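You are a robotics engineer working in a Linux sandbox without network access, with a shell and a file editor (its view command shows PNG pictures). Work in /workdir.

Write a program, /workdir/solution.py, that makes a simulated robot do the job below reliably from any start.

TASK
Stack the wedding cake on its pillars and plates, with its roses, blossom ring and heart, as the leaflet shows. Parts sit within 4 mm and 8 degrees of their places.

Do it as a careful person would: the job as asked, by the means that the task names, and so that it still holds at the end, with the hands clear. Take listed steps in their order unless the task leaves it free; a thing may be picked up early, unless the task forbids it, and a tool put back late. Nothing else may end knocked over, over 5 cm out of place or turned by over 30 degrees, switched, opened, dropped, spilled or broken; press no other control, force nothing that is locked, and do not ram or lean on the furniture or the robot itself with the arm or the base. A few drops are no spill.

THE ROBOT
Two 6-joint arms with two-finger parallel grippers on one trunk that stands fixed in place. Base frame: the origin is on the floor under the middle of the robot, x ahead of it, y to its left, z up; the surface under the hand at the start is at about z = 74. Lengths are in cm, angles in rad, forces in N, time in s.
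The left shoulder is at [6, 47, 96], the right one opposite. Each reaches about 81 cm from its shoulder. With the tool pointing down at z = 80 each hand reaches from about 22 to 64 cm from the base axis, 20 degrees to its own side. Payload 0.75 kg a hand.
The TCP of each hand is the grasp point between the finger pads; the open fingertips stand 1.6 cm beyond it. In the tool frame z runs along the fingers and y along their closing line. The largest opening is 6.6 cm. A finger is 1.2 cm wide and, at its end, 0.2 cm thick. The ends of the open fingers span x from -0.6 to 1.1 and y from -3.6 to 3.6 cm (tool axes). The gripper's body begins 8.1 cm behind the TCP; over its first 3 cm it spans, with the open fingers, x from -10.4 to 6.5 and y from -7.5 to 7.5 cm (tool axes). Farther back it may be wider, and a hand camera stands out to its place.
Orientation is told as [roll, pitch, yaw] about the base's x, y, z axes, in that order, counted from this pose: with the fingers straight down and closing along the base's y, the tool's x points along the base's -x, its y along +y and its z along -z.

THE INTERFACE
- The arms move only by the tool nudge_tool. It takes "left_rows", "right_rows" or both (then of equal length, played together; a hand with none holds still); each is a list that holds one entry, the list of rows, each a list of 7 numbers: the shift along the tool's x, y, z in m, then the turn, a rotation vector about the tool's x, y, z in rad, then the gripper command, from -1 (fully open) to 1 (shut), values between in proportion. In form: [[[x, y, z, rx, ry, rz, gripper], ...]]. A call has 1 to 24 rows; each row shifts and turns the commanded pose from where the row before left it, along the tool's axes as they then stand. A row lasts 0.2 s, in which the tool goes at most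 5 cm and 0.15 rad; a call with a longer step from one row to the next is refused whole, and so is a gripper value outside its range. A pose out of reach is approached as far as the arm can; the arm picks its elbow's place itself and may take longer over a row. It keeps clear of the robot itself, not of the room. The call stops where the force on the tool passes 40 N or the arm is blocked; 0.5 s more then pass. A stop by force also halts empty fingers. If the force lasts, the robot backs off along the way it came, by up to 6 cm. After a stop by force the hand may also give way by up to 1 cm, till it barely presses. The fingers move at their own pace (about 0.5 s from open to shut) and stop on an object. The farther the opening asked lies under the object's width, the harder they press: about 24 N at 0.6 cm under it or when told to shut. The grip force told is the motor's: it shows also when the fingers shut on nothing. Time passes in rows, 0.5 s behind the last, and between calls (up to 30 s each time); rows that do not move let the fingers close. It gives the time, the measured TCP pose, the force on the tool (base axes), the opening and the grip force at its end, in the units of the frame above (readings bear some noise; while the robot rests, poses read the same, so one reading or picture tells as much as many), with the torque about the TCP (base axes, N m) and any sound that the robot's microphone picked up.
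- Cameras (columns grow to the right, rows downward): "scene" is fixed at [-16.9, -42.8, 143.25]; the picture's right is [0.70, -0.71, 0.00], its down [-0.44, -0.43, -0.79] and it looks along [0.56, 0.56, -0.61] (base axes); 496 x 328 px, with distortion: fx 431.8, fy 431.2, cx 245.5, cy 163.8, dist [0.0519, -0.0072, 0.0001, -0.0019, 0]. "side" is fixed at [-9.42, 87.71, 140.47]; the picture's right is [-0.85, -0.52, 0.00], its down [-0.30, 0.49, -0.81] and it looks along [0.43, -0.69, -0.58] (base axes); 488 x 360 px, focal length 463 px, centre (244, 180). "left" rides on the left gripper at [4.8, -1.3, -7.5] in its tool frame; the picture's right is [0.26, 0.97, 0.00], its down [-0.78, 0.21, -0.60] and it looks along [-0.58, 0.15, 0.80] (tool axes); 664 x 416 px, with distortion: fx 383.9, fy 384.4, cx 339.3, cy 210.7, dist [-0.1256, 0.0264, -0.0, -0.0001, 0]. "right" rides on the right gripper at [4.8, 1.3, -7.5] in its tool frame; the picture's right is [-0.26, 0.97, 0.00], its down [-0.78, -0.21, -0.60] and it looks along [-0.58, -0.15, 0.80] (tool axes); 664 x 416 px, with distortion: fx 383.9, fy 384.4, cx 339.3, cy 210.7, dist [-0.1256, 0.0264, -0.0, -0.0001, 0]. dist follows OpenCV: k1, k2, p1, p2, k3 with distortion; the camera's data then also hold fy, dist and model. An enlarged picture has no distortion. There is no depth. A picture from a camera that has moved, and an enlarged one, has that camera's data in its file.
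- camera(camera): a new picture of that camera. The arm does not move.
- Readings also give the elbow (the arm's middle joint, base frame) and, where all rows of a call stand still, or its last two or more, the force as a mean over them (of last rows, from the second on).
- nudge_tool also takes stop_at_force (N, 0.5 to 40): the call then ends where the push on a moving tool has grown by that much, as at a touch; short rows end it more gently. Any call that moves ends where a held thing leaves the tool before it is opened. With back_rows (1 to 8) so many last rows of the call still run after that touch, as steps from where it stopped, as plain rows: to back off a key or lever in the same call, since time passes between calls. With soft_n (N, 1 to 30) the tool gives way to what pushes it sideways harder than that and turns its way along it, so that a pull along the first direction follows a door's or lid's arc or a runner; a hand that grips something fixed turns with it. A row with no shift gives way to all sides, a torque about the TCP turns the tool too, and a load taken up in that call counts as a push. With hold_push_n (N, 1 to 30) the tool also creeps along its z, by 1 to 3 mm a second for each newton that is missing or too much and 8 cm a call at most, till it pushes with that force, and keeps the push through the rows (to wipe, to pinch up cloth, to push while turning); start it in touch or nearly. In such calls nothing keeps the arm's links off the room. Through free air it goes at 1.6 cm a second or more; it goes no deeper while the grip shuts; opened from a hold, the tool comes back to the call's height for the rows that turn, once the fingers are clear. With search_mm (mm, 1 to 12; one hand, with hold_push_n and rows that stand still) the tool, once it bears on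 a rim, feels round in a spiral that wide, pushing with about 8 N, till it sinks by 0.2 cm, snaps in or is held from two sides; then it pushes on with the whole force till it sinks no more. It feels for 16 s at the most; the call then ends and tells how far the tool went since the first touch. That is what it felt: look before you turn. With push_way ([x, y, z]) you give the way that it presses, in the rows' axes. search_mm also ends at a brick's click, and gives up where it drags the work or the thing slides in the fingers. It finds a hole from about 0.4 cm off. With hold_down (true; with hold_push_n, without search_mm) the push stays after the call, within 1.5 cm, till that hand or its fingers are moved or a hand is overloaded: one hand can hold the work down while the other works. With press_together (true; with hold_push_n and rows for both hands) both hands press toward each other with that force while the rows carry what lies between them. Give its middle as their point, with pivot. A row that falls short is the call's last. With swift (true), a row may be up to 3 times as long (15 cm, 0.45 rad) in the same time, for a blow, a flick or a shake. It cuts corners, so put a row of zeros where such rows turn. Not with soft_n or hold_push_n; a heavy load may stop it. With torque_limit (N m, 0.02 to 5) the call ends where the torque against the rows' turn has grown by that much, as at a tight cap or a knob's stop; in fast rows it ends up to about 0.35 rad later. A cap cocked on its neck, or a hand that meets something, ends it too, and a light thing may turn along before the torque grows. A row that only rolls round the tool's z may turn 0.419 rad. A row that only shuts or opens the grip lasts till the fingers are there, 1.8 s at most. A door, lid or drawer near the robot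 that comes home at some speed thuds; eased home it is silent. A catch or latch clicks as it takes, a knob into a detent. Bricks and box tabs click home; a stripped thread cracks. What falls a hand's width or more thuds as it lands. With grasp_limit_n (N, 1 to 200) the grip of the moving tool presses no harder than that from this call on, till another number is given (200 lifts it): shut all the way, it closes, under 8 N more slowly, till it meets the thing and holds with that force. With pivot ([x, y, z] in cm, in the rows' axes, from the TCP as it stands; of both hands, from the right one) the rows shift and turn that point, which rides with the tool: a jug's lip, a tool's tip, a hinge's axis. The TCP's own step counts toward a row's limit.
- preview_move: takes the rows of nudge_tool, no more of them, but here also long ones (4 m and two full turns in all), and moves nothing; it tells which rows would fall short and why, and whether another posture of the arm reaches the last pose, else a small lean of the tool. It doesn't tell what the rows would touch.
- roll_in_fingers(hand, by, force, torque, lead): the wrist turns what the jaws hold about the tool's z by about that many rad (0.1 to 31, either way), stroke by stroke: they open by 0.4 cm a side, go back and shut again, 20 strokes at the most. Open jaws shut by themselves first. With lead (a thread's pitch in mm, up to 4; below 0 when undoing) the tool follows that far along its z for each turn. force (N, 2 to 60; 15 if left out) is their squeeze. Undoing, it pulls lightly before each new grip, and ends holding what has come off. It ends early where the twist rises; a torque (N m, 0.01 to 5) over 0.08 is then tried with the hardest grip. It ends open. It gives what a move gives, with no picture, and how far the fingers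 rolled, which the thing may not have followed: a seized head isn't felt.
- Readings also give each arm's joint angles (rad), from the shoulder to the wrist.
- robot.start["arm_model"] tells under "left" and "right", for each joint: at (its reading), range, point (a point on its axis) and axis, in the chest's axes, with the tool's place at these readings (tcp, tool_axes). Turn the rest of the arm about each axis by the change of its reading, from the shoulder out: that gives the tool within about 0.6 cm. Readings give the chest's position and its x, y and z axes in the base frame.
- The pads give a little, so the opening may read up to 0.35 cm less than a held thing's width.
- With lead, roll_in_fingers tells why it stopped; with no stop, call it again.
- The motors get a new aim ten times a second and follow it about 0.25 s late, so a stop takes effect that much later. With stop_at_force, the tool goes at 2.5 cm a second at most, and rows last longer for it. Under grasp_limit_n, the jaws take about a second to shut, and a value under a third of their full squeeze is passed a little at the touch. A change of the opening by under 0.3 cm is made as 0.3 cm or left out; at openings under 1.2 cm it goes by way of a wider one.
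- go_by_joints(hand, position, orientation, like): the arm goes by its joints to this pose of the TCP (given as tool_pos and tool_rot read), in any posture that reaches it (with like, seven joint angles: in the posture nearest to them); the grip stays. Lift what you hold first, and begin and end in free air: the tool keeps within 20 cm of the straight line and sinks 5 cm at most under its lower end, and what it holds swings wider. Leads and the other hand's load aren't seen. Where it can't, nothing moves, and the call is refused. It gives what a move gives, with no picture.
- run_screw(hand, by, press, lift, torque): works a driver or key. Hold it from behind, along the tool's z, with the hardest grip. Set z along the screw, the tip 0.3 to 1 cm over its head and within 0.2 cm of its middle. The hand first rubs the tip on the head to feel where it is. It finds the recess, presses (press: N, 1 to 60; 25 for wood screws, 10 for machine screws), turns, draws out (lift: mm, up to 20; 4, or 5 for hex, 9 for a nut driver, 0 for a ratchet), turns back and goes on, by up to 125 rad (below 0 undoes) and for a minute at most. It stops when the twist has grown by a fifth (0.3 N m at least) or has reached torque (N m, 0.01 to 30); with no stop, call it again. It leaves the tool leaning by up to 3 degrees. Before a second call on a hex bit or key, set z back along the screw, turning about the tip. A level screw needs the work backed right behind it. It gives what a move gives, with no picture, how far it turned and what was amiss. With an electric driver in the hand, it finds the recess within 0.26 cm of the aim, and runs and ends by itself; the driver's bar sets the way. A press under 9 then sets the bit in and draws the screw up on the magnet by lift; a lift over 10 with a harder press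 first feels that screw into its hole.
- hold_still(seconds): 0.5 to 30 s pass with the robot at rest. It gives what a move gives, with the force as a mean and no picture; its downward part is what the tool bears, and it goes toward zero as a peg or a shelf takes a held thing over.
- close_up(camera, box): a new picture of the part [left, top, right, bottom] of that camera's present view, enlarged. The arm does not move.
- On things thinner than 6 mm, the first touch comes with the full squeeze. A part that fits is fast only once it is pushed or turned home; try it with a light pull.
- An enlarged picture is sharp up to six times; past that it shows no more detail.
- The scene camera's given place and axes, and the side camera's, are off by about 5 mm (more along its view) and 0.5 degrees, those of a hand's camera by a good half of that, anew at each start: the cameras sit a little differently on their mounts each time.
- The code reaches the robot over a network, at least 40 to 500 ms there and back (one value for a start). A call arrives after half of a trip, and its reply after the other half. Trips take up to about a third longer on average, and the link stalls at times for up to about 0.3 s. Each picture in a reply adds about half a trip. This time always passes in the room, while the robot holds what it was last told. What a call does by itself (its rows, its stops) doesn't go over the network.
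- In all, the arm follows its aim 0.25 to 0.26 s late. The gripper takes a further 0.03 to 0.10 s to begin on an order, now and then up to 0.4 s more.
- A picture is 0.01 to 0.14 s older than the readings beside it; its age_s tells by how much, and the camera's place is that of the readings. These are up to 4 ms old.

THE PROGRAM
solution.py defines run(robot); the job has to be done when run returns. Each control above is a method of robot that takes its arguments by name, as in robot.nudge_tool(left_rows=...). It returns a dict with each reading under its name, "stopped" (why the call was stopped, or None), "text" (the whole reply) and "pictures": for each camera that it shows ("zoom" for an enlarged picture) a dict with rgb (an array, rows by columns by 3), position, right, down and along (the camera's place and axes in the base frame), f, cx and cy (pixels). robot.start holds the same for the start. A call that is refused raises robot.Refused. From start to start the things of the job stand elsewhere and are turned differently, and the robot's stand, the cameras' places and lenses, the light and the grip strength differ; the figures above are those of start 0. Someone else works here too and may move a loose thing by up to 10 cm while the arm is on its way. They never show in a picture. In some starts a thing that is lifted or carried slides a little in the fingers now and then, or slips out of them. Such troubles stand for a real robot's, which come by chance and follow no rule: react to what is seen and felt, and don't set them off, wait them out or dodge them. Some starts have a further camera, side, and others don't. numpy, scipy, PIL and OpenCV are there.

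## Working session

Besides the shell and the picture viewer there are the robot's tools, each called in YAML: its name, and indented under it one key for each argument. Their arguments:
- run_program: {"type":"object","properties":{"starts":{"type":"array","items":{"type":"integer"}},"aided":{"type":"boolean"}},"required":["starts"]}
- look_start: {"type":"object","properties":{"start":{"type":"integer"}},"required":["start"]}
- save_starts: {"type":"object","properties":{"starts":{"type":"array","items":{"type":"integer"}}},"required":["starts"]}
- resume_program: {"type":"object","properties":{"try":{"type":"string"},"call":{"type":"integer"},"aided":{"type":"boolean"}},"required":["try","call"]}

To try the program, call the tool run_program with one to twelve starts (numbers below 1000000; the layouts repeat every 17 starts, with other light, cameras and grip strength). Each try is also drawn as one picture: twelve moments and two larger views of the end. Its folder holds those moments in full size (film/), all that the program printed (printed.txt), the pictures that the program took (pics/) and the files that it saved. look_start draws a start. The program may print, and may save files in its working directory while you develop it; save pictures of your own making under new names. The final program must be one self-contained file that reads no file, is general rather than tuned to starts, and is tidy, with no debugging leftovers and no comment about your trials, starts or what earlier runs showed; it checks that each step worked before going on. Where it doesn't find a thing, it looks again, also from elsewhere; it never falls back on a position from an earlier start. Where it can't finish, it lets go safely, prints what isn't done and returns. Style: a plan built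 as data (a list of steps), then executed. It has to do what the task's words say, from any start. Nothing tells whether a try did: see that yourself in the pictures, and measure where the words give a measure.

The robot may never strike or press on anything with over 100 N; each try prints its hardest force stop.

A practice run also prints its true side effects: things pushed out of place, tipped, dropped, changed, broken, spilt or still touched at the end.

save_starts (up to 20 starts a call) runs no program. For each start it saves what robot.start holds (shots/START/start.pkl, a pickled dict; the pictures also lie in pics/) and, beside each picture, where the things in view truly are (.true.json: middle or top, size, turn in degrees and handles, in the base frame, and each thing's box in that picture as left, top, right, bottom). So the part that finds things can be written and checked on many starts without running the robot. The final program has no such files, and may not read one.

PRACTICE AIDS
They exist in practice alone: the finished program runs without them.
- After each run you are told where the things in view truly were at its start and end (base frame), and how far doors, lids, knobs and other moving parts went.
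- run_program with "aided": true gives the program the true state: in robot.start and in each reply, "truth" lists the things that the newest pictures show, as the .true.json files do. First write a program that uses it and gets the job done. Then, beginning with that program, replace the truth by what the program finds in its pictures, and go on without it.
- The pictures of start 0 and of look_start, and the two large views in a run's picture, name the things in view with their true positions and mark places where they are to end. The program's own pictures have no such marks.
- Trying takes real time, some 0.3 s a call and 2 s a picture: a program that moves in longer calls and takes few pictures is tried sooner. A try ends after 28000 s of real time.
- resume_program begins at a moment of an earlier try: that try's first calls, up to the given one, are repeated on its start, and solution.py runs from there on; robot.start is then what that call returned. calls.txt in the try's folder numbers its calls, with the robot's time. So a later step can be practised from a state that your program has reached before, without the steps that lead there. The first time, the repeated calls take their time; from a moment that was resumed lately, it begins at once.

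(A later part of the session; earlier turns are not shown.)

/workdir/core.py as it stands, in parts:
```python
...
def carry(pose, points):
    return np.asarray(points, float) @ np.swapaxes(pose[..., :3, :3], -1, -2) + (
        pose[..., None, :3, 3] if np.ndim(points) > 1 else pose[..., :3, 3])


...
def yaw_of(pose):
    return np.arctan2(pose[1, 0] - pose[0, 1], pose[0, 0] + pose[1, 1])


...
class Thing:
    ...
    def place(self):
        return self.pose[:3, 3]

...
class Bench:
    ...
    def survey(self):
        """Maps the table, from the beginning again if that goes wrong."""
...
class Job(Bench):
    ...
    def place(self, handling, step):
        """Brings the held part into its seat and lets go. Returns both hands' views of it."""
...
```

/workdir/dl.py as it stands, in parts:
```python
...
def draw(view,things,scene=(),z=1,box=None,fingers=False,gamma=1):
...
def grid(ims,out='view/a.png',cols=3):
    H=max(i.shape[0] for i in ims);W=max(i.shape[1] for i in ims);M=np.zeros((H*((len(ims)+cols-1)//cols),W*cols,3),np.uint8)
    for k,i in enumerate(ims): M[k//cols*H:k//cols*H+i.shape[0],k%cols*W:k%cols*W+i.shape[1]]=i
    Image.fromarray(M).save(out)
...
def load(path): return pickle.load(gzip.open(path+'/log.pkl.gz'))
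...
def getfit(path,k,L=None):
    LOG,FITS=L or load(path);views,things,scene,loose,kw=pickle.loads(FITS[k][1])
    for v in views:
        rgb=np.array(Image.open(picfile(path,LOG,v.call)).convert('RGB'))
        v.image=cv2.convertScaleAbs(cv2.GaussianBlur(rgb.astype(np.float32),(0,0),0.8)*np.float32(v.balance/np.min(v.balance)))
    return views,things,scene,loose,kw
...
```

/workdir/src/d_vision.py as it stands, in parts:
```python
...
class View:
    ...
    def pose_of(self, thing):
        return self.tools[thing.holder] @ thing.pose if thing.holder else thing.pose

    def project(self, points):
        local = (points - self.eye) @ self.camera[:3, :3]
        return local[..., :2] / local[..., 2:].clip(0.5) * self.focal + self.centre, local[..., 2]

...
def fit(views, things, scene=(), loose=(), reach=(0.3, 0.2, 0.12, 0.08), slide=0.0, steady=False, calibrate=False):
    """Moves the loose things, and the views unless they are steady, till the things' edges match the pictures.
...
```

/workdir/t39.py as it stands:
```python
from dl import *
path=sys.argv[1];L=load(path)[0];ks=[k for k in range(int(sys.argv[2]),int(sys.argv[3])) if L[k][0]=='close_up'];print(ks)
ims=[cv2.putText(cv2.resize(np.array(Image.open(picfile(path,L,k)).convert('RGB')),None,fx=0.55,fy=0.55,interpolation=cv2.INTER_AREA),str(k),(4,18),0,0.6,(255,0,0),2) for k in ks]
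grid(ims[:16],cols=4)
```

run_program:
  starts: [35,42,46,48,34,36,37,38]

```text
start 35: the program ran to its end; ended at 4187 s after 1739 calls; force stops 0; side effects: none; picture: runs/022_start35/film.png
truly, at the start (base frame, cm): bottom cake tier middle [38.0, 15.0, 78.1], turned -90.0 degrees; pink sugar rose middle [34.1, 32.8, 76.4], turned -91.0 degrees; pink sugar rose middle [35.6, -1.3, 76.4], turned -90.0 degrees; pink sugar rose middle [34.1, 38.0, 76.4], turned -91.0 degrees; pink sugar rose middle [35.6, -6.5, 76.4], turned -90.0 degrees; red sugar rose middle [28.5, 32.9, 76.6], turned -91.0 degrees; long pillar middle [44.3, 32.7, 77.9], turned -91.0 degrees; long pillar middle [47.7, 0.7, 77.9], turned -125.0 degrees; long pillar middle [44.3, 37.9, 77.9], turned -91.0 degrees; long pillar middle [45.8, -6.5, 77.9], turned -90.0 degrees; large separator plate middle [33.2, -17.1, 76.5], turned -90.0 degrees; middle cake tier middle [44.7, 54.1, 78.0], turned -1.0 degrees; red sugar rose middle [30.0, -1.3, 76.6], turned -90.0 degrees; short pillar middle [39.3, 32.8, 77.1], turned -91.0 degrees; short pillar middle [53.4, 0.9, 74.9], turned -80.0 degrees; short pillar middle [39.3, 38.0, 77.1], turned -91.0 degrees
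truly, at the end (base frame, cm): bottom cake tier middle [38.0, 15.0, 78.1], turned -90.0 degrees; pink sugar rose middle [45.2, 15.0, 82.1], turned -106.0 degrees; pink sugar rose middle [30.8, 15.0, 82.1], turned -60.0 degrees; pink sugar rose middle [38.0, 22.2, 82.1], turned -106.0 degrees; pink sugar rose middle [38.0, 7.8, 82.1], turned -43.0 degrees; red sugar rose middle [38.0, 14.9, 94.1], turned -117.0 degrees; long pillar middle [41.7, 11.3, 83.6], turned -105.0 degrees; long pillar middle [34.3, 18.7, 83.6], turned -95.0 degrees; long pillar middle [41.7, 18.7, 83.6], turned -100.0 degrees; long pillar middle [34.3, 11.3, 83.6], turned -46.0 degrees; large separator plate middle [38.0, 15.0, 87.7], turned -90.0 degrees; middle cake tier middle [38.0, 14.9, 90.3], turned -90.0 degrees; red sugar rose middle [38.0, 15.0, 82.9], turned -120.0 degrees; short pillar middle [40.7, 12.2, 94.0], turned -30.0 degrees; short pillar middle [35.3, 12.2, 94.0], turned 174.0 degrees; short pillar middle [40.7, 17.7, 94.0], turned -120.0 degrees
TROUBLE 670 a part (ring) is not where it should be
TROUBLE 792 a part for the blossom ring was not found
TROUBLE 877 a part for the blossom ring was not found
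TROUBLE 962 a part for the blossom ring was not found
TROUBLE 1046 a part for the blossom ring was not found
TROUBLE 1120 a part for the blossom ring was not found
TROUBLE 1193 a part for the blossom ring was not found
TROUBLE 1270 a part for the blossom ring was not found
TROUBLE 1344 a part for the blossom ring was not found
TROUBLE 1426 a part for the blossom ring was not found
TROUBLE 1512 a part for the blossom ring was not found
TROUBLE 1587 a part for the blossom ring was not found
TROUBLE 1662 a part for the blossom ring was not found
Stopped, as a part for the blossom ring was not found. Not done: the blossom ring, the heart
stacked 18 2317 s cpu 290 MB 328 pics 653

start 42: the program ran to its end; ended at 4960 s after 1615 calls; force stops 0; side effects: none; picture: runs/022_start42/film.png
truly, at the start (base frame, cm): bottom cake tier middle [43.0, 0.0, 78.1], turned -90.0 degrees; pink sugar rose middle [38.8, 18.3, 76.4], turned -88.0 degrees; pink sugar rose middle [40.3, -16.2, 76.4], turned -87.0 degrees; pink sugar rose middle [38.7, 23.5, 76.4], turned -88.0 degrees; pink sugar rose middle [40.6, -21.4, 76.4], turned -87.0 degrees; red sugar rose middle [33.3, 18.1, 76.6], turned -88.0 degrees; long pillar middle [49.0, 18.6, 77.9], turned -88.0 degrees; long pillar middle [50.2, -14.0, 77.9], turned 12.0 degrees; long pillar middle [48.8, 23.8, 77.9], turned -88.0 degrees; long pillar middle [50.8, -20.9, 77.9], turned -87.0 degrees; large separator plate middle [38.8, -32.1, 76.5], turned -87.0 degrees; middle cake tier middle [52.3, 39.9, 78.0], turned -84.0 degrees; red sugar rose middle [34.7, -16.5, 76.6], turned -87.0 degrees; short pillar middle [45.4, 19.4, 77.1], turned -109.0 degrees; short pillar middle [44.1, -14.9,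 77.1], turned 64.0 degrees; short pillar middle [57.1, 11.4, 76.3], turned 168.0 degrees
truly, at the end (base frame, cm): bottom cake tier middle [34.9, 0.6, 78.1], turned -90.0 degrees; pink sugar rose middle [42.1, 0.6, 82.1], turned -117.0 degrees; pink sugar rose middle [34.9, -6.6, 82.1], turned -72.0 degrees; pink sugar rose middle [27.7, 0.6, 82.1], turned -119.0 degrees; pink sugar rose middle [34.9, 7.7, 82.1], turned 22.0 degrees; red sugar rose middle [34.9, 0.6, 82.9], turned -118.0 degrees; long pillar middle [38.6, -3.2, 83.6], turned -118.0 degrees; long pillar middle [31.2, -3.2, 83.6], turned 58.0 degrees; long pillar middle [38.6, 4.2, 83.6], turned -80.0 degrees; long pillar middle [31.2, 4.2, 83.6], turned -30.0 degrees; large separator plate middle [38.8, -32.1, 76.5], turned -87.0 degrees; middle cake tier middle [52.1, 39.8, 78.0], turned -85.0 degrees; red sugar rose middle [34.8, -16.5, 76.6], turned -87.0 degrees; short pillar middle [45.2, 19.4, 77.1], turned -109.0 degrees; short pillar middle [44.1, -14.9, 77.1], turned 64.0 degrees; short pillar middle [57.1, 11.4, 76.3], turned 168.0 degrees
RESURVEY the bottom tier has been moved
TROUBLE 200 not all parts were found
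TROUBLE 544 a part for the large plate was not found
TROUBLE 618 a part for the large plate was not found
TROUBLE 689 a part for the large plate was not found
TROUBLE 763 a part for the large plate was not found
TROUBLE 844 a part for the large plate was not found
TROUBLE 916 a part for the large plate was not found
TROUBLE 987 a part for the large plate was not found
TROUBLE 1066 a part for the large plate was not found
TROUBLE 1138 a part for the large plate was not found
TROUBLE 1217 a part for the large plate was not found
TROUBLE 1297 a part for the large plate was not found
TROUBLE 1374 a part for the large plate was not found
TROUBLE 1461 a part for the large plate was not found
TROUBLE 1541 a part for the large plate was not found
Stopped, as a part for the large plate was not found. Not done: the large plate, the middle tier, the upper red rose, the short pillars, the small plate, the top tier, the blossom ring, the heart
stacked 9 2918 s cpu 944 MB 261 pics 645

start 46: the program ran to its end; ended at 2302 s after 919 calls; force stops 0; side effects: none; picture: runs/022_start46/film.png
truly, at the start (base frame, cm): bottom cake tier middle [33.0, 20.0, 78.1], turned -90.0 degrees; pink sugar rose middle [33.3, 36.2, 76.4], turned 155.0 degrees; pink sugar rose middle [30.6, 3.7, 76.4], turned -90.0 degrees; pink sugar rose middle [28.7, 41.3, 76.4], turned -87.0 degrees; pink sugar rose middle [30.6, -1.5, 76.4], turned -90.0 degrees; red sugar rose middle [23.4, 35.9, 76.6], turned -87.0 degrees; long pillar middle [39.2, 36.6, 77.9], turned -87.0 degrees; long pillar middle [42.6, 5.5, 77.9], turned 61.0 degrees; long pillar middle [38.9, 41.8, 77.9], turned -87.0 degrees; long pillar middle [40.8, -1.5, 77.9], turned -90.0 degrees; large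 separator plate middle [28.2, -12.1, 76.5], turned -90.0 degrees; middle cake tier middle [41.0, 61.0, 77.9], turned -70.0 degrees; red sugar rose middle [25.0, 3.7, 76.6], turned -90.0 degrees; short pillar middle [46.7, 34.2, 74.9], turned -122.0 degrees; short pillar middle [38.2, 4.5, 77.1], turned 129.0 degrees; short pillar middle [33.9, 41.6, 77.1], turned -87.0 degrees
truly, at the end (base frame, cm): bottom cake tier middle [33.0, 20.0, 78.1], turned -90.0 degrees; pink sugar rose middle [33.0, 12.9, 82.1], turned 126.0 degrees; pink sugar rose middle [40.2, 20.0, 82.1], turned -61.0 degrees; pink sugar rose middle [25.8, 20.0, 82.1], turned -131.0 degrees; pink sugar rose middle [33.1, 27.2, 82.1], turned -29.0 degrees; red sugar rose middle [33.0, 20.2, 94.1], turned -88.0 degrees; long pillar middle [36.7, 23.7, 83.6], turned -105.0 degrees; long pillar middle [29.3, 23.8, 83.6], turned 31.0 degrees; long pillar middle [29.3, 16.3, 83.6], turned -103.0 degrees; long pillar middle [36.7, 16.3, 83.6], turned -105.0 degrees; large separator plate middle [33.0, 20.1, 87.7], turned -90.0 degrees; middle cake tier middle [33.0, 20.1, 90.3], turned -89.0 degrees; red sugar rose middle [33.0, 20.0, 82.9], turned -105.0 degrees; short pillar middle [30.4, 17.4, 94.0], turned -33.0 degrees; short pillar middle [30.2, 22.8, 94.0], turned 115.0 degrees; short pillar middle [35.6, 22.9, 94.0], turned -103.0 degrees
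RESURVEY the right tray was not found
RESURVEY the right tray was not found
TROUBLE 724 the left arm did not get there (row 2 (row 2: the arm would 
stacked 20 1275 s cpu 118 MB 340 pics 315

start 48: the program ran to its end; ended at 4141 s after 1550 calls; force stops 0; side effects: none; picture: runs/022_start48/film.png
truly, at the start (base frame, cm): bottom cake tier middle [44.1, 9.9, 78.1], turned -89.0 degrees; pink sugar rose middle [39.2, 27.1, 76.4], turned -92.0 degrees; pink sugar rose middle [41.8, -5.0, 76.4], turned 108.0 degrees; pink sugar rose middle [39.4, 32.3, 76.4], turned -92.0 degrees; pink sugar rose middle [40.6, -11.5, 76.4], turned -90.0 degrees; red sugar rose middle [33.6, 27.3, 76.6], turned -92.0 degrees; long pillar middle [49.4, 26.7, 77.9], turned -92.0 degrees; long pillar middle [52.7, -4.0, 77.9], turned 173.0 degrees; long pillar middle [48.5, 30.3, 77.9], turned -144.0 degrees; long pillar middle [49.8, -10.0, 77.9], turned 176.0 degrees; large separator plate middle [38.2, -22.1, 76.5], turned -90.0 degrees; middle cake tier middle [53.2, 45.7, 78.0], turned -82.0 degrees; red sugar rose middle [35.0, -6.3, 76.6], turned -90.0 degrees; short pillar middle [44.4, 26.9, 77.1], turned -92.0 degrees; short pillar middle [45.8, -6.3, 77.1], turned -90.0 degrees; short pillar middle [53.5, 24.4, 77.1], turned -172.0 degrees
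truly, at the end (base frame, cm): bottom cake tier middle [38.6, 12.2, 78.1], turned -91.0 degrees; pink sugar rose middle [38.7, 19.5, 82.1], turned -106.0 degrees; pink sugar rose middle [31.3, 12.3, 82.1], turned -170.0 degrees; pink sugar rose middle [45.8, 12.1, 82.1], turned -122.0 degrees; pink sugar rose middle [38.4, 5.0, 82.1], turned -59.0 degrees; red sugar rose middle [33.7, 27.3, 76.6], turned -92.0 degrees; long pillar middle [42.3, 15.8, 83.6], turned -122.0 degrees; long pillar middle [42.2, 8.4, 83.6], turned -155.0 degrees; long pillar middle [34.9, 16.0, 83.6], turned 172.0 degrees; long pillar middle [34.8, 8.6, 83.6], turned -157.0 degrees; large separator plate middle [38.2, -22.2, 76.5], turned -90.0 degrees; middle cake tier middle [53.2, 45.8, 78.0], turned -82.0 degrees; red sugar rose middle [38.6, 12.2, 82.9], turned -14.0 degrees; short pillar middle [44.5, 26.9, 77.1], turned -92.0 degrees; short pillar middle [45.7, -6.4, 77.1], turned -90.0 degrees; short pillar middle [55.7, 22.0, 74.9], turned -145.0 degrees
RESURVEY the bottom tier has been moved
TROUBLE 169 not all parts were found
TROUBLE 250 the left arm has no clear way
TROUBLE 256 a part (pink) is not where it should be
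TROUBLE 639 a part for the large plate was not found
TROUBLE 711 a part for the large plate was not found
TROUBLE 789 a part for the large plate was not found
TROUBLE 864 a part for the large plate was not found
TROUBLE 941 a part for the large plate was not found
TROUBLE 1015 a part for the large plate was not found
TROUBLE 1093 a part for the large plate was not found
TROUBLE 1173 a part for the large plate was not found
TROUBLE 1250 a part for the large plate was not found
TROUBLE 1321 a part for the large plate was not found
TROUBLE 1399 a part for the large plate was not found
TROUBLE 1470 a part for the large plate was not found
Stopped, as a part for the large plate was not found. Not done: the large plate, the middle tier, the upper red rose, the short pillars, the small plate, the top tier, the blossom ring, the heart
stacked 9 2392 s cpu 683 MB 278 pics 617

start 34: the program ran to its end; ended at 1786 s after 789 calls; force stops 0; side effects: none; picture: runs/022_start34/film.png
truly, at the start (base frame, cm): bottom cake tier middle [37.1, 14.5, 78.1], turned -87.0 degrees; pink sugar rose middle [35.8, 31.8, 76.4], turned -88.0 degrees; pink sugar rose middle [35.6, -1.3, 76.4], turned -90.0 degrees; pink sugar rose middle [35.6, 37.0, 76.4], turned -88.0 degrees; pink sugar rose middle [35.6, -6.5, 76.4], turned -90.0 degrees; red sugar rose middle [30.2, 31.5, 76.6], turned -88.0 degrees; long pillar middle [46.0, 32.1, 77.9], turned -88.0 degrees; long pillar middle [48.4, -0.2, 77.9], turned 175.0 degrees; long pillar middle [46.3, 40.7, 77.9], turned 49.0 degrees; long pillar middle [47.2, -8.6, 77.9], turned 80.0 degrees; large separator plate middle [33.2, -17.1, 76.5], turned -90.0 degrees; middle cake tier middle [47.0, 53.5,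 78.0], turned -52.0 degrees; red sugar rose middle [30.0, -1.3, 76.6], turned -90.0 degrees; short pillar middle [41.0, 32.0, 77.1], turned -88.0 degrees; short pillar middle [40.8, -1.3, 77.1], turned -90.0 degrees; short pillar middle [40.8, 37.2, 77.1], turned -88.0 degrees
truly, at the end (base frame, cm): bottom cake tier middle [37.1, 14.5, 78.1], turned -87.0 degrees; pink sugar rose middle [44.3, 14.8, 82.1], turned -103.0 degrees; pink sugar rose middle [29.9, 14.1, 82.1], turned -61.0 degrees; pink sugar rose middle [36.8, 21.7, 82.1], turned -103.0 degrees; pink sugar rose middle [37.5, 7.4, 82.1], turned 151.0 degrees; red sugar rose middle [37.0, 14.7, 94.1], turned -101.0 degrees; long pillar middle [40.6, 18.4, 83.6], turned -89.0 degrees; long pillar middle [33.2, 18.1, 83.6], turned 145.0 degrees; long pillar middle [41.0, 11.0, 83.6], turned 48.0 degrees; long pillar middle [33.6, 10.7, 83.6], turned 127.0 degrees; large separator plate middle [37.1, 14.6, 87.7], turned -87.0 degrees; middle cake tier middle [37.1, 14.7, 90.3], turned -88.0 degrees; red sugar rose middle [37.1, 14.5, 82.9], turned -120.0 degrees; short pillar middle [39.7, 17.5, 94.0], turned -102.0 degrees; short pillar middle [34.5, 11.8, 94.0], turned -82.0 degrees; short pillar middle [34.3, 17.2, 94.0], turned -58.0 degrees
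TROUBLE 146 the left arm has no clear way
TROUBLE 153 a part (pink) is not where it should be
stacked 20 1108 s cpu 119 MB 282 pics 263

start 36: the program ran to its end; ended at 1719 s after 800 calls; force stops 0; side effects: none; picture: runs/022_start36/film.png
truly, at the start (base frame, cm): bottom cake tier middle [36.7, 5.1, 78.1], turned -91.0 degrees; pink sugar rose middle [52.0, 21.5, 75.0], turned 179.0 degrees; pink sugar rose middle [35.6, -11.3, 76.4], turned -90.0 degrees; pink sugar rose middle [35.8, 26.8, 76.4], turned -90.0 degrees; pink sugar rose middle [35.6, -16.5, 76.4], turned -90.0 degrees; red sugar rose middle [30.2, 21.5, 76.6], turned -90.0 degrees; long pillar middle [46.0, 21.6, 77.9], turned -90.0 degrees; long pillar middle [44.5, -10.6, 77.9], turned 173.0 degrees; long pillar middle [46.0, 26.8, 77.9], turned -90.0 degrees; long pillar middle [45.3, -14.5, 77.9], turned -97.0 degrees; large separator plate middle [33.2, -27.1, 76.5], turned -90.0 degrees; middle cake tier middle [46.2, 38.1, 78.0], turned 168.0 degrees; red sugar rose middle [30.0, -11.3, 76.6], turned -90.0 degrees; short pillar middle [41.0, 21.6, 77.1], turned -90.0 degrees; short pillar middle [40.8, -11.3, 77.1], turned -90.0 degrees; short pillar middle [41.0, 25.3, 77.1], turned -117.0 degrees
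truly, at the end (base frame, cm): bottom cake tier middle [36.7, 5.1, 78.1], turned -91.0 degrees; pink sugar rose middle [43.8, 5.0, 82.1], turned 72.0 degrees; pink sugar rose middle [29.5, 5.2, 82.1], turned -45.0 degrees; pink sugar rose middle [36.8, 12.3, 82.1], turned -105.0 degrees; pink sugar rose middle [36.6, -2.0, 82.1], turned -105.0 degrees; red sugar rose middle [36.8, 5.3, 94.1], turned -105.0 degrees; long pillar middle [40.5, 8.8, 83.6], turned -104.0 degrees; long pillar middle [33.0, 8.9, 83.6], turned -141.0 degrees; long pillar middle [40.3, 1.4, 83.6], turned -134.0 degrees; long pillar middle [32.9, 1.5, 83.6], turned -66.0 degrees; large separator plate middle [36.7, 5.2, 87.7], turned -91.0 degrees; middle cake tier middle [36.8, 5.2, 90.3], turned 179.0 degrees; red sugar rose middle [36.6, 5.1, 82.9], turned -18.0 degrees; short pillar middle [39.5, 8.0, 94.0], turned -106.0 degrees; short pillar middle [34.1, 2.6, 94.0], turned -87.0 degrees; short pillar middle [34.1, 8.0, 94.0], turned -29.0 degrees
stacked 20 1178 s cpu 139 MB 331 pics 276

start 37: the program ran to its end; ended at 1767 s after 830 calls; force stops 0; side effects: none; picture: runs/022_start37/film.png
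truly, at the start (base frame, cm): bottom cake tier middle [34.7, 10.6, 78.1], turned -89.0 degrees; pink sugar rose middle [30.6, 26.3, 76.4], turned -90.0 degrees; pink sugar rose middle [30.6, -6.3, 76.4], turned -90.0 degrees; pink sugar rose middle [30.6, 31.5, 76.4], turned -90.0 degrees; pink sugar rose middle [30.6, -11.5, 76.4], turned -90.0 degrees; red sugar rose middle [25.0, 26.3, 76.6], turned -90.0 degrees; long pillar middle [40.8, 26.3, 77.9], turned -90.0 degrees; long pillar middle [42.6, -4.1, 77.9], turned 5.0 degrees; long pillar middle [48.6, 26.8, 74.9], turned -90.0 degrees; long pillar middle [40.8, -11.5, 77.9], turned -90.0 degrees; large separator plate middle [28.2, -22.1, 76.5], turned -90.0 degrees; middle cake tier middle [45.4, 47.9, 78.0], turned -129.0 degrees; red sugar rose middle [25.0, -6.3, 76.6], turned -90.0 degrees; short pillar middle [35.8, 26.3, 77.1], turned -90.0 degrees; short pillar middle [37.7, -6.2, 77.1], turned -163.0 degrees; short pillar middle [33.9, 35.6, 77.1], turned -16.0 degrees
truly, at the end (base frame, cm): bottom cake tier middle [34.7, 10.6, 78.1], turned -89.0 degrees; pink sugar rose middle [41.9, 10.7, 82.1], turned -104.0 degrees; pink sugar rose middle [27.5, 10.6, 82.1], turned -30.0 degrees; pink sugar rose middle [34.7, 17.8, 82.1], turned -120.0 degrees; pink sugar rose middle [34.8, 3.5, 82.1], turned -71.0 degrees; red sugar rose middle [34.8, 10.4, 94.1], turned -75.0 degrees; long pillar middle [38.4, 14.3, 83.6], turned -105.0 degrees; long pillar middle [31.0, 6.9, 83.6], turned 126.0 degrees; long pillar middle [30.9, 14.3, 83.6], turned 17.0 degrees; long pillar middle [38.4, 6.9, 83.6], turned -122.0 degrees; large separator plate middle [34.7, 10.5, 87.7], turned -180.0 degrees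; middle cake tier middle [34.8, 10.5, 90.3], turned -180.0 degrees; red sugar rose middle [34.7, 10.6, 82.9], turned -121.0 degrees; short pillar middle [37.4, 13.2, 94.0], turned -107.0 degrees; short pillar middle [32.1, 7.8, 94.0], turned -132.0 degrees; short pillar middle [32.1, 13.2, 94.0], turned -15.0 degrees
TROUBLE 735 a part (ring) is not where it should be
stacked 20 1165 s cpu 131 MB 341 pics 273

start 38: the program ran to its end; ended at 1585 s after 732 calls; force stops 0; side effects: none; picture: runs/022_start38/film.png
truly, at the start (base frame, cm): bottom cake tier middle [33.0, 10.0, 78.1], turned -90.0 degrees; pink sugar rose middle [28.9, 34.6, 76.4], turned -75.0 degrees; pink sugar rose middle [31.5, -4.6, 76.4], turned 9.0 degrees; pink sugar rose middle [35.0, 36.6, 76.4], turned 3.0 degrees; pink sugar rose middle [29.4, -11.6, 76.4], turned -97.0 degrees; red sugar rose middle [24.6, 26.3, 76.6], turned -89.0 degrees; long pillar middle [40.4, 26.7, 77.9], turned -89.0 degrees; long pillar middle [44.7, -2.2, 74.9], turned 164.0 degrees; long pillar middle [39.9, 34.8, 77.9], turned 63.0 degrees; long pillar middle [33.7, -9.3, 77.9], turned -120.0 degrees; large separator plate middle [25.7, -21.8, 76.5], turned -97.0 degrees; middle cake tier middle [38.4, 48.2, 78.0], turned 92.0 degrees; red sugar rose middle [24.5, -5.8, 76.6], turned -97.0 degrees; short pillar middle [43.8, 24.5, 77.1], turned -119.0 degrees; short pillar middle [36.9, -5.2, 77.1], turned 113.0 degrees; short pillar middle [35.2, 31.8, 77.1], turned -89.0 degrees
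truly, at the end (base frame, cm): bottom cake tier middle [33.0, 10.0, 78.1], turned -90.0 degrees; pink sugar rose middle [40.2, 10.0, 82.1], turned -120.0 degrees; pink sugar rose middle [33.0, 2.8, 82.1], turned 9.0 degrees; pink sugar rose middle [33.0, 17.3, 82.1], turned -27.0 degrees; pink sugar rose middle [25.8, 10.0, 82.1], turned -80.0 degrees; red sugar rose middle [33.2, 10.0, 94.1], turned -61.0 degrees; long pillar middle [29.3, 13.7, 83.6], turned -120.0 degrees; long pillar middle [29.3, 6.3, 83.6], turned 60.0 degrees; long pillar middle [36.7, 13.7, 83.6], turned 51.0 degrees; long pillar middle [36.7, 6.3, 83.6], turned -59.0 degrees; large separator plate middle [33.1, 10.0, 87.7], turned -180.0 degrees; middle cake tier middle [33.1, 10.0, 90.3], turned 0.0 degrees; red sugar rose middle [33.0, 10.0, 82.9], turned 159.0 degrees; short pillar middle [35.8, 12.8, 94.0], turned -136.0 degrees; short pillar middle [30.4, 7.3, 94.0], turned 80.0 degrees; short pillar middle [30.4, 12.7, 94.0], turned -58.0 degrees
stacked 20 1042 s cpu 126 MB 360 pics 250
```

```bash
cd /workdir; grep -n "PICK ring" -A22 runs/022_start35/notes.txt | cut -c1-200 | head -50; python t39.py runs/022_start35 650 700
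```

```text
375:634 PICK ring left [27.26 39.02 74.81] lean 1 tilt 0  spot 0 gap 1.6
376-638    fit#124 1 rin 0.78/12 moved [-0.54 -0.27 -0.23  0.15  0.07  0.26] slack [ 0.03  0.02  1.31 -0.01 -0.01 -0.  ]
377-639      glide [-1.02 -0.41 -3.82  0.16  0.94 -0.17]
378-641      settle 3 [0.26 0.64 0.22]
379-642      glide [-0.18 -0.74 -1.13 -0.05  0.22 -0.24]
380-643   shut 3.77
381-644      glide [ 0.97  0.26  0.97 -0.14 -0.05 -0.08]
382-651    fit#125 3 top 0.63/26 rin 0.62/30 moved [ 0.93 -0.11 -1.12  1.    3.02 -0.28] slack [ 1.87 -1.84  0.2   0.07 -0.1  -0.  ]
383-651    fit#126 3 top 0.62/27 rin 0.62/30 moved [-0.09 -0.    0.09  0.28 -0.27 -0.04] slack [ 1.72 -1.95  0.    0.05 -0.13  0.01]
384-651   regain 0.62 slid [ 0.48  0.04 -1.09] [ 1.33  2.77 -0.52]
385-654      settle 3 [ 0.26 -0.65 -0.92]
386-656    fit#127 3 top 0.65/27 rin 0.65/30 moved [-0.13 -0.04  0.14  0.16 -0.02 -0.33] slack [ 1.26 -1.86  0.13  0.03 -0.11  0.01]
387-656    observe 0.65 [ 0.02 -0.52 23.25 -0.04  0.1  -0.  ]
388-657      glide [ 0.58  0.02 -1.14  0.14  0.1   0.07]
389-659    fit#128 2 top 0.46/10 rin 0.61/21 moved [-1.33 -0.33  1.22  2.09 -3.36  0.28] slack [ 0.81 -0.3  -0.72  0.04 -0.11  0.01]
390-659    observe 0.61 [-0.08 -0.34  9.98 -4.11 -0.06 -0.  ]
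391-660      glide [-0.01  0.11 -0.28  0.05  0.03  0.01]
392-662    fit#129 2 top 0.53/18 rin 0.51/12 moved [-3.53  0.31 -0.84  1.86 -4.92 -0.39] slack [ 0.83 -0.21 -2.49  0.05 -0.11  0.01]
393-662    observe 0.51 [ 3.47 -4.53  0.   -9.31 -1.21 -0.  ]
394-664      glide [-1.12 -0.44  0.25 -0.03  0.25 -0.06]
395-666    fit#130 2 top 0.65/19 rin 0.69/9 moved [ 0.22  0.28 -1.28  1.03 -0.54  0.22] slack [ 1.61 -0.98 -2.71  0.01  0.12  0.01]
396-666   CHECK False 0.65 [  2.76  -4.75  -2.13 -11.38  -0.31  -0.  ]
397:666 PICK ring left [ 38.16  14.57 100.19] lean 11 tilt 15  spot 0 gap 1.6
398-670    fit#131 1 rin 0.34/4 moved [-4.56  4.83  0.04 -0.01 -0.01  0.46] slack [ 0.26 -0.28 -0.22 -0.   -0.   -0.  ]
399-670 TROUBLE a part (ring) is not where it should be [ 38.16  14.57 100.19]  ['execute', 'advance', 'pick']
400-693    fit#132 7 bot 0.38/231 lef 0.54/52 rig 0.64/76 lar 0.57/44 mid 0.53/58 sho 0.61/12 moved [ 0.  0.  0.  0. -0.  0.] slack [-0.47  0.57 -1.9  -0.15 -0.21 -0.02]
401-709 EVERYWHERE
402-754    fit#133 18 bot 0.48/310 lar 0.56/20 mid 0.62/17 moved [ 0.  0.  0.  0. -0.  0.] slack [ 0.01  0.26 -0.13  0.12  0.19 -0.13]
403-754    fit#134 18 bot 0.48/311 lar 0.55/21 mid 0.53/17 lef 0.71/283 rig 0.72/249 moved [ 1.78 -4.68 -0.07  0.01  0.01  0.16] slack [-1.25 -1.4  -0.05  0.11  0.01 -0.09]
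404-792 FOUND [('right tray', array([ 37.88, -11.83,  73.99]), 0), ('heart', array([42.36, -2.84, 75.55]), 84)] missing ['ring']
405-792 TROUBLE a part for the blossom ring was not found ['execute', 'advance', 'choose']
406-794 EVERYWHERE
407-839    fit#135 18 bot 0.48/308 lar 0.55/21 mid 0.65/17 moved [ 0.  0.  0.  0. -0.  0.] slack [-0.48 -0.65 -0.15  0.07 -0.04 -0.05]
408-839    fit#136 18 bot 0.48/309 lar 0.53/21 mid 0.50/17 lef 0.71/283 rig 0.72/249 moved [ 1.69 -4.69 -0.08 -0.    0.02  0.14] slack [-1.35 -1.17 -0.1   0.06 -0.12 -0.1 ]
409-877 FOUND [('right tray', array([ 37.87, -11.83,  73.99]), 0), ('heart', array([42.36, -2.8 , 75.55]), 87)] missing ['ring']
410-877 TROUBLE a part for the blossom ring was not found ['execute', 'advance', 'choose']
411-880 EVERYWHERE
412-925    fit#137 18 bot 0.48/308 lar 0.55/22 mid 0.62/17 moved [ 0.  0.  0.  0. -0.  0.] slack [ 0.45  0.02 -0.34  0.08  0.19 -0.19]
413-925    fit#138 18 bot 0.48/307 lar 0.54/22 mid 0.49/17 lef 0.71/283 rig 0.72/249 moved [ 1.69 -4.68 -0.08  0.    0.02  0.14] slack [-1.2  -1.3  -0.07  0.01 -0.04 -0.19]
414-962 FOUND [('right tray', array([ 37.87, -11.83,  73.99]), 0), ('heart', array([42.39, -2.85, 75.55]), 88)] missing ['ring']
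415-962 TROUBLE a part for the blossom ring was not found ['execute', 'advance', 'choose']
416-964 EVERYWHERE
417-1009    fit#139 18 bot 0.47/306 lar 0.56/21 mid 0.62/17 moved [ 0.  0.  0.  0. -0.  0.] slack [ 0.4   0.04 -0.07  0.08  0.18 -0.16]
418-1009    fit#140 18 bot 0.47/306 lar 0.54/21 mid 0.52/18 lef 0.71/283 rig 0.72/248 moved [ 1.79 -4.68 -0.07  0.01  0.01  0.17] slack [-1.01 -1.54 -0.1   0.05 -0.06 -0.13]
419-1046 FOUND [('right tray', array([ 37.88, -11.83,  73.99]), 0), ('heart', array([42.43, -3.01, 75.73]), 92)] missing ['ring']
[650, 654, 655, 657, 658, 660, 661, 664, 665, 669, 675, 678, 681, 685, 687, 690, 692, 695, 698]
```

View /workdir/view/a.png

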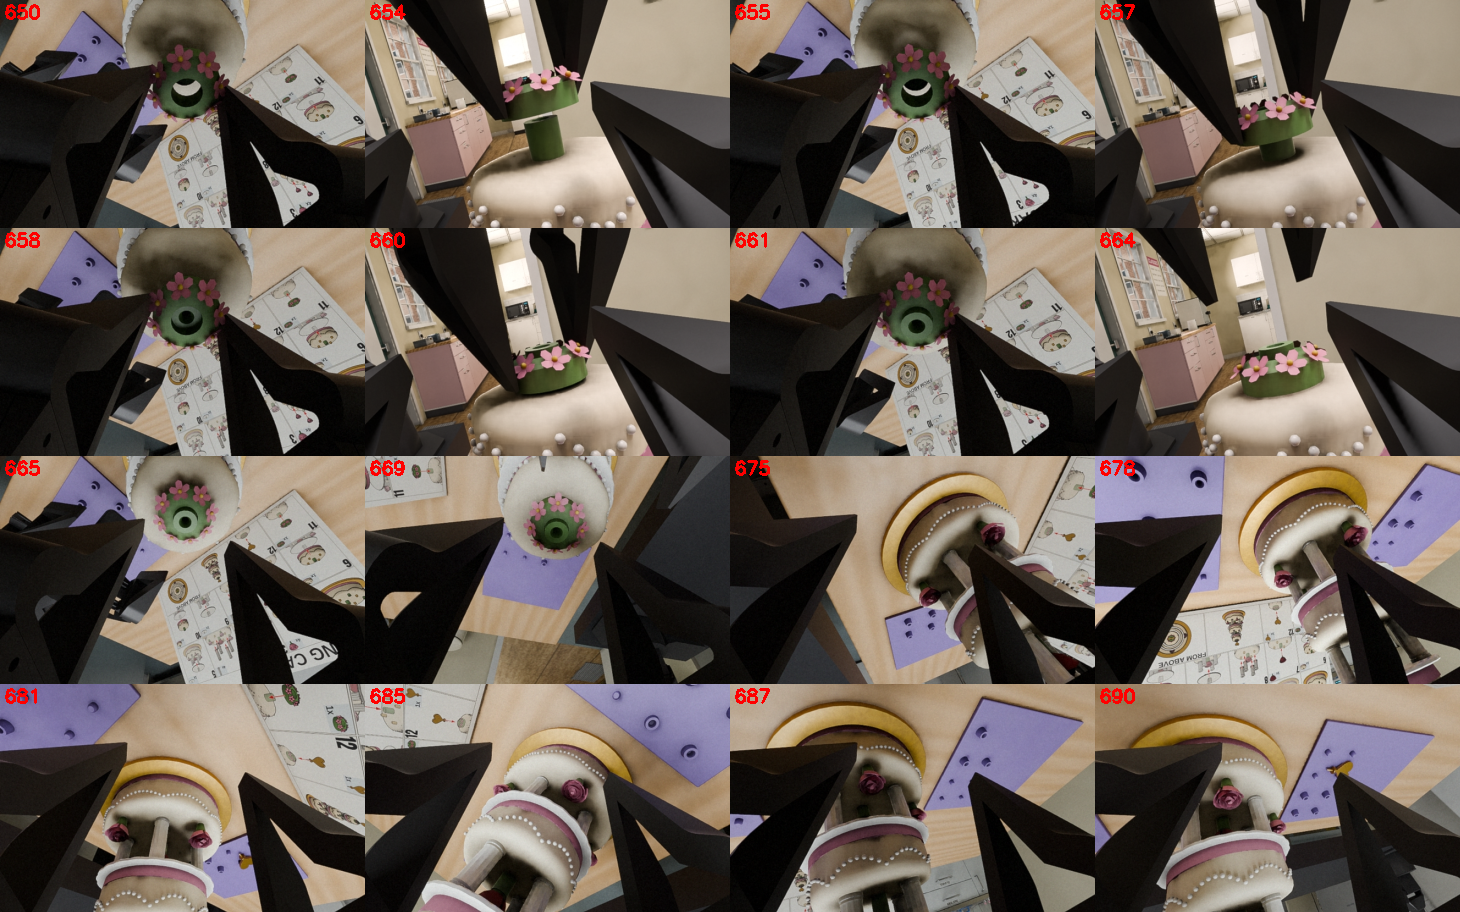

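```bash
cd /workdir; sed -n 200,342p src/d_vision.py; cat > t52.py <<'EOF'
from dl import *
path=sys.argv[1];L=load(path);ims=[]
for k in map(int,sys.argv[2:]):
    views,things,scene,loose,kw=getfit(path,k,L);fit(views,things,scene,loose,**kw);p=things[-1]
    for v in views[-2:]:
        c,d=v.project(carry(v.pose_of(p),p.shape.centre));r=(p.shape.radius+0.8)*v.focal/d
        ims.append(draw(v,things,scene,z=160/r,box=[c[0]-r,c[1]-r,c[0]+r,c[1]+r],gamma=0.6))
grid(ims,cols=4)
EOF
python t52.py runs/022_start35 127 128 129 130
```

```text
        contrast = rise / edge_scale(ndimage.uniform_filter1d(profile.mean(-1), 5, axis=1))
        clear = contrast ** 2 / (contrast ** 2 + 0.05 ** 2) * rise ** 2 / (rise ** 2 + 2 * drift ** 2 + 1e-6)
        clear *= 0.15 + 0.85 * paint_match(np.roll(profile, 2, 1), line.paints)
        peak = (rise > np.roll(rise, 1, 1)) & (rise >= np.roll(rise, -1, 1)) & (abs(steps) <= reach[:, None] + 1)
        merit = peak * clear * contrast ** 0.3 * np.exp(-(steps / reach[:, None]) ** 2)
        rows, best = np.arange(len(reach)), merit.argmax(1).clip(1, 2 * half - 1)
        before, at, after = (rise[rows, best + k] for k in (-1, 0, 1))
        fine = (0.5 * (before - after) / np.minimum(before - 2 * at + after, -1e-6)).clip(-0.5, 0.5)
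        offset = steps[best] + fine + (line.normals * shift).sum(1)
        return offset, clear[rows, best] * peak[rows, best]

    def slide(self, line, reach):
        """The shift in pixels, within the reach in cm, that best lays an outline on the picture's edges."""
        scale = np.median(line.scale)
        shrink = max(1.0, scale / 22)
        span = int(np.ceil(reach * scale / shrink))
        spots = line.pixels / shrink
        corner = np.floor(spots.min(0)) - span - 4
        width, height = (np.ceil(spots.max(0)) + span + 5 - corner).astype(int)
        soft = cv2.GaussianBlur(self.image, (0, 0), 0.4 * shrink) if shrink > 1.3 else self.image
        patch = sample(soft, (np.dstack(np.meshgrid(np.arange(width), np.arange(height))) + corner) * shrink)
        edges = edge_maps(patch)
        paints = {paint: 0.15 + 0.85 * paint_match(patch[None], np.array([paint]))[0] for paint in set(line.paints)}
        bins = np.round(np.arctan2(line.normals[:, 1], line.normals[:, 0]) / np.pi * 8).astype(int) % 8
        first = np.round(spots - corner).astype(int) - span
        inner = np.round(spots - corner - 2 * line.normals).astype(int) - span
        size = 2 * span + 1
        total = np.zeros((size, size), np.float32)
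        for (x, y), (u, v), slot, paint, weight in zip(first, inner, bins, line.paints, line.weights):
            total += weight * edges[slot][y:y + size, x:x + size] * paints[paint][v:v + size, u:u + size]
        shifts = np.dstack(np.meshgrid(np.arange(size), np.arange(size))) - span
        total *= 1 - 0.15 * (shifts ** 2).sum(-1) / span ** 2
        return shifts.reshape(-1, 2)[total.argmax()] * shrink


def edge_maps(image):
    """How clear an edge there is at each pixel, for eight directions."""
    level = edge_scale(cv2.blur(image.mean(-1), (5, 5)))
    gx, gy = (cv2.Sobel(image, cv2.CV_32F, *order, scale=0.25) / level[..., None] for order in ((1, 0), (0, 1)))
    xx, xy, yy = (gx * gx).sum(-1), (gx * gy).sum(-1), (gy * gy).sum(-1)
    maps = []
    for angle in np.arange(8) * np.pi / 8:
        c, s = np.float32(np.cos(angle)), np.float32(np.sin(angle))
        power = (c * c * xx + 2 * c * s * xy + s * s * yy).clip(0)
        maps.append(power / (power + 0.08 ** 2) * (power / (xx + yy + 1e-9)) ** 3)
    return maps


def fit(views, things, scene=(), loose=(), reach=(0.3, 0.2, 0.12, 0.08), slide=0.0, steady=False, calibrate=False):
    """Moves the loose things, and the views unless they are steady, till the things' edges match the pictures.

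    Sets each thing's score (the share of its visible outline that was found) and covariance.
    """
    postures = [view.postures[hand] for view in views for hand in HANDS
                if hand == view.hand or any(thing.holder == hand for thing in things)]
    blocks = list(loose) + ([] if steady else [posture.slack for posture in postures])
    blocks = list(dict.fromkeys(blocks + [posture.calibration for posture in postures if calibrate]))
    ends = np.cumsum([0] + [len(item.info) for item in blocks])
    columns = {item: np.arange(ends[k], ends[k + 1]) for k, item in enumerate(blocks)}
    prior = np.zeros((ends[-1], ends[-1]))
    for item in blocks:
        prior[np.ix_(columns[item], columns[item])] = item.info
    scene = list(dict.fromkeys([*scene, *things]))
    for stage, distance in enumerate(reach):
        terms = []
        for view in views:
            fingers = [part for part in view.grippers if calibrate and part.holder == view.hand]
            for thing in [*things, *fingers]:
                line = view.outline(thing, scene)
                if len(line.weights) < 4:
                    continue
                sliding = slide and stage == 0 and line.weights.sum() > 1.5
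                offset, clear = view.seek(line, distance, view.slide(line, slide) if sliding else 0.0)
                terms.append((thing, line, offset, clear, *derivatives(view, thing, line, columns)))
        bias = np.concatenate([item.error() for item in blocks]) if blocks else np.zeros(0)
        step = np.zeros(ends[-1])
        for tolerance in (slide + distance if stage == 0 else distance) * np.array([1.0, 0.6, 0.4, 0.3]):
            normal, pull = prior.copy(), -prior @ bias
            for thing, line, offset, clear, index, slope in terms:
                miss = (offset - slope @ step[index]) / np.maximum(tolerance * line.scale, 0.7)
                weight = line.weights * clear / (1 + miss ** 2) ** 2 / 0.4 / (0.4 ** 2 + (0.012 * line.scale) ** 2)
                normal[np.ix_(index, index)] += slope.T @ (slope * weight[:, None])
                pull[index] += slope.T @ (weight * offset)
            step = np.linalg.solve(normal, pull)
        for item in blocks:
            item.update(step[columns[item]])
        for view in views if not steady else ():
            view.refresh()
    covariance = np.linalg.inv(normal)
    for thing in things:
        found = thing.seen = 0.0
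        for subject, line, offset, clear, index, slope in terms:
            if subject is thing:
                miss = (offset - slope @ step[index]) / np.maximum(0.05 * line.scale, 1.1)
                found += (line.weights * clear * np.exp(-0.5 * miss ** 2)).sum()
                thing.seen += line.weights.sum()
        thing.score = found / (thing.seen + 0.5)
        if thing in columns:
            thing.covariance = covariance[np.ix_(columns[thing], columns[thing])]


def derivatives(view, thing, line, columns):
    """Which unknowns move an outline across itself in the picture, and by how many pixels each."""
    flat = (line.pixels - view.centre) / view.focal
    push = (np.c_[line.normals, -(line.normals * flat).sum(1)] * line.scale[:, None]) @ view.camera[:3, :3].T
    parts = {}

    def lever(origin):
        return np.c_[push, cross(line.points - origin, push)]

    def add(item, slope):
        if item in columns:
            parts[item] = parts.get(item, 0) + slope

    own = lever(view.pose_of(thing)[:3, 3])
    add(thing, own @ np.kron(np.eye(2), view.tools[thing.holder][:3, :3]) if thing.holder else own)
    for hand, sign in [(view.hand, -1)] + ([(thing.holder, 1)] if thing.holder else []):
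        posture, slope = view.postures[hand], sign * lever(view.tools[hand][:3, 3])
        add(posture.slack, slope)
        if posture.calibration in columns:
            joints, seat = posture.calibration.sensitivity(posture.q)
            add(posture.calibration, slope @ (joints + seat if sign < 0 else joints))
    if not parts:
        return np.zeros(0, int), np.zeros((len(push), 0))
    return np.concatenate([columns[item] for item in parts]), np.hstack(list(parts.values()))


def fit_from(guesses, views, thing, scene, info, **options):
    """Fits a thing from each of these poses and keeps the best result, an earlier one if they are nearly alike."""
    results = []
    for guess in guesses:
        thing.pose = guess
        fit(views, [thing], scene, [thing.expect(info)], steady=True, **options)
        results.append((thing.score * (1 if results else 1.04), thing.score, thing.pose))
    _, thing.score, thing.pose = max(results, key=lambda result: result[0])


def colour_share(views, thing, scene):
    """How much of a thing's visible outline has the thing's paint just inside it."""
    lines = [(view, view.outline(thing, scene)) for view in views]
    matches = [paint_match(sample(view.image, line.pixels - 0.28 * line.scale[:, None] * line.normals), line.paints)
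               for view, line in lines if len(line.paints)]
    return np.concatenate(matches).mean() if matches else 0.0
```

View /workdir/view/a.png

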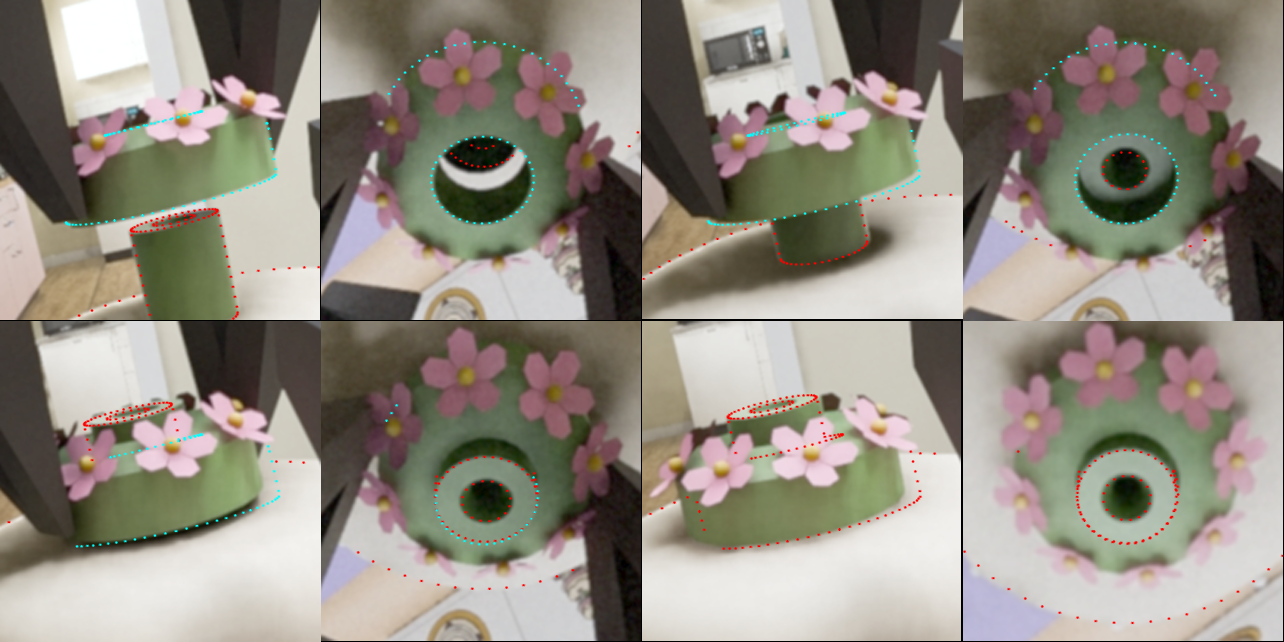

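```bash
cd /workdir; for s in 42 48 46; do grep -n "SURVEY\|TROUBLE\|FOUND" runs/022_start$s/notes.txt | head -7 | cut -c1-250; python - <<EOF
from dl import *
T,_=pickle.load(open('runs/022_start$s/survey.pkl','rb'))
print([(t.kind,t.place.round(1).tolist(),round(yaw_of(t.pose)*57),round(t.score,2)) for t in T if t.kind not in('long','short','pink','red')])
EOF
done 2>&1 | sed 's/np.float64//g'; grep -n "TROUBLE" -B3 runs/022_start34/notes.txt | cut -c1-200
```

```text
1:90 RESURVEY the bottom tier has been moved
2:200 SURVEY missing ['large'] [34.97  0.45 74.01] -0.37964145754687156 edge 23.7578064062035
3:200 TROUBLE not all parts were found []
7:264 FOUND [('short', array([ 44.03, -15.15,  74.84]), 1), ('short', array([57.41, 11.1 , 74.01]), 1)] missing ['large']
191:544 TROUBLE a part for the large plate was not found ['execute', 'advance', 'choose']
195:618 FOUND [('short', array([ 45.76, -21.33,  74.87]), 1), ('short', array([ 44.05, -15.24,  74.84]), 1)] missing ['large', 'short']
196:618 TROUBLE a part for the large plate was not found ['execute', 'advance', 'choose']
[('bottom', [35.0, 0.5, 74.0], 0, (0.56)), ('left tray', [41.3, 28.7, 74.0], 2, (0.57)), ('right tray', [43.2, -26.9, 74.0], 3, (0.54)), ('leaflet', [19.9, -54.7, 73.9], 1, (0.09)), ('small', [34.3, 34.6, 74.9], 1, (0.68)), ('middle', [52.8, 39.7, 74.9], 5, (0.69)), ('top', [51.2, -30.5, 74.7], 7, (0.54)), ('ring', [32.3, 24.0, 74.8], 0, (0.66)), ('heart', [35.0, -21.9, 75.0], 93, (0.32))]
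1:73 RESURVEY the bottom tier has been moved
2:169 SURVEY missing ['large'] [38.98 11.87 74.03] -1.4594219205096766 edge 24.186788299118405
3:169 TROUBLE not all parts were found []
7:240 FOUND [('short', array([ 45.3, -10.2,  74.9]), 1), ('short', array([54.15, 23.97, 74.91]), 1)] missing ['large']
15:250 TROUBLE the left arm has no clear way ['execute', 'advance', 'place', 'bring', 'travel']
21:256 TROUBLE a part (pink) is not where it should be [27.92  0.4  74.34]  ['execute', 'recover', 'set_down']
26:359 FOUND [('short', array([ 45.31, -10.19,  74.9 ]), 1), ('short', array([54.16, 23.91, 74.91]), 0)] missing ['large']
[('bottom', [39.0, 11.9, 74.0], -1, (0.62)), ('left tray', [42.7, 37.2, 74.0], -3, (0.59)), ('right tray', [43.1, -17.3, 74.0], -1, (0.62)), ('leaflet', [19.5, -43.8, 73.9], -1, (0.07)), ('top', [51.8, -23.3, 74.7], -3, (0.6)), ('middle', [54.0, 45.3, 74.8], 7, (0.64)), ('small', [36.1, 43.5, 74.8], -3, (0.66)), ('heart', [35.2, -11.9, 75.0], 89, (0.4)), ('ring', [33.6, 33.2, 74.9], 4, (0.58))]
1:80 RESURVEY the right tray was not found
2:154 RESURVEY the right tray was not found
3:229 SURVEY missing [] [32.91 19.84 74.02] 0.14829506130738293 edge 18.215142205296406
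334:724 TROUBLE the left arm did not get there (row 2 (row 2: the arm would meet the robot's body; short by 0.4 cm and 0.0 rad)) ['execute', 'advance', 'pick', 'glide', 'follow', 'send']
338:773 FOUND [('ring', array([21.6 , 41.83, 74.83]), 3), ('heart', array([24.94, -1.69, 74.98]), 1)] missing []
[('bottom', [32.9, 19.8, 74.0], 0, (0.63)), ('left tray', [30.7, 46.7, 74.0], 3, (0.6)), ('right tray', [33.0, -7.1, 74.0], 0, (0.63)), ('leaflet', [53.7, 17.5, 74.0], -6, (0.5)), ('large', [28.1, -12.4, 74.9], 0, (0.72)), ('small', [23.6, 52.3, 74.9], 3, (0.68)), ('top', [41.3, -12.8, 74.7], 3, (0.6)), ('middle', [40.9, 60.6, 74.8], 20, (0.67)), ('ring', [21.9, 41.7, 74.8], -2, (0.7)), ('heart', [24.8, -1.7, 74.9], 89, (0.36))]
53-142      glide [ 0.23 -0.1  -0.17  0.05 -0.11  0.23]
54-143   shut 2.56
55-144      glide [-0.32  0.16  2.21  0.13 -0.09  0.35]
56:146 TROUBLE the left arm has no clear way ['execute', 'advance', 'place', 'bring', 'travel']
--
59-150      settle 2 [ 0.4  -0.17  1.8 ]
60-151      glide [-0.4  -0.1   1.33  0.17  0.34  0.21]
61-153      glide [-1.33 -0.57  1.66 -0.04  0.1  -0.28]
62:153 TROUBLE a part (pink) is not where it should be [24.44  5.94 74.13]  ['execute', 'recover', 'set_down']
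```

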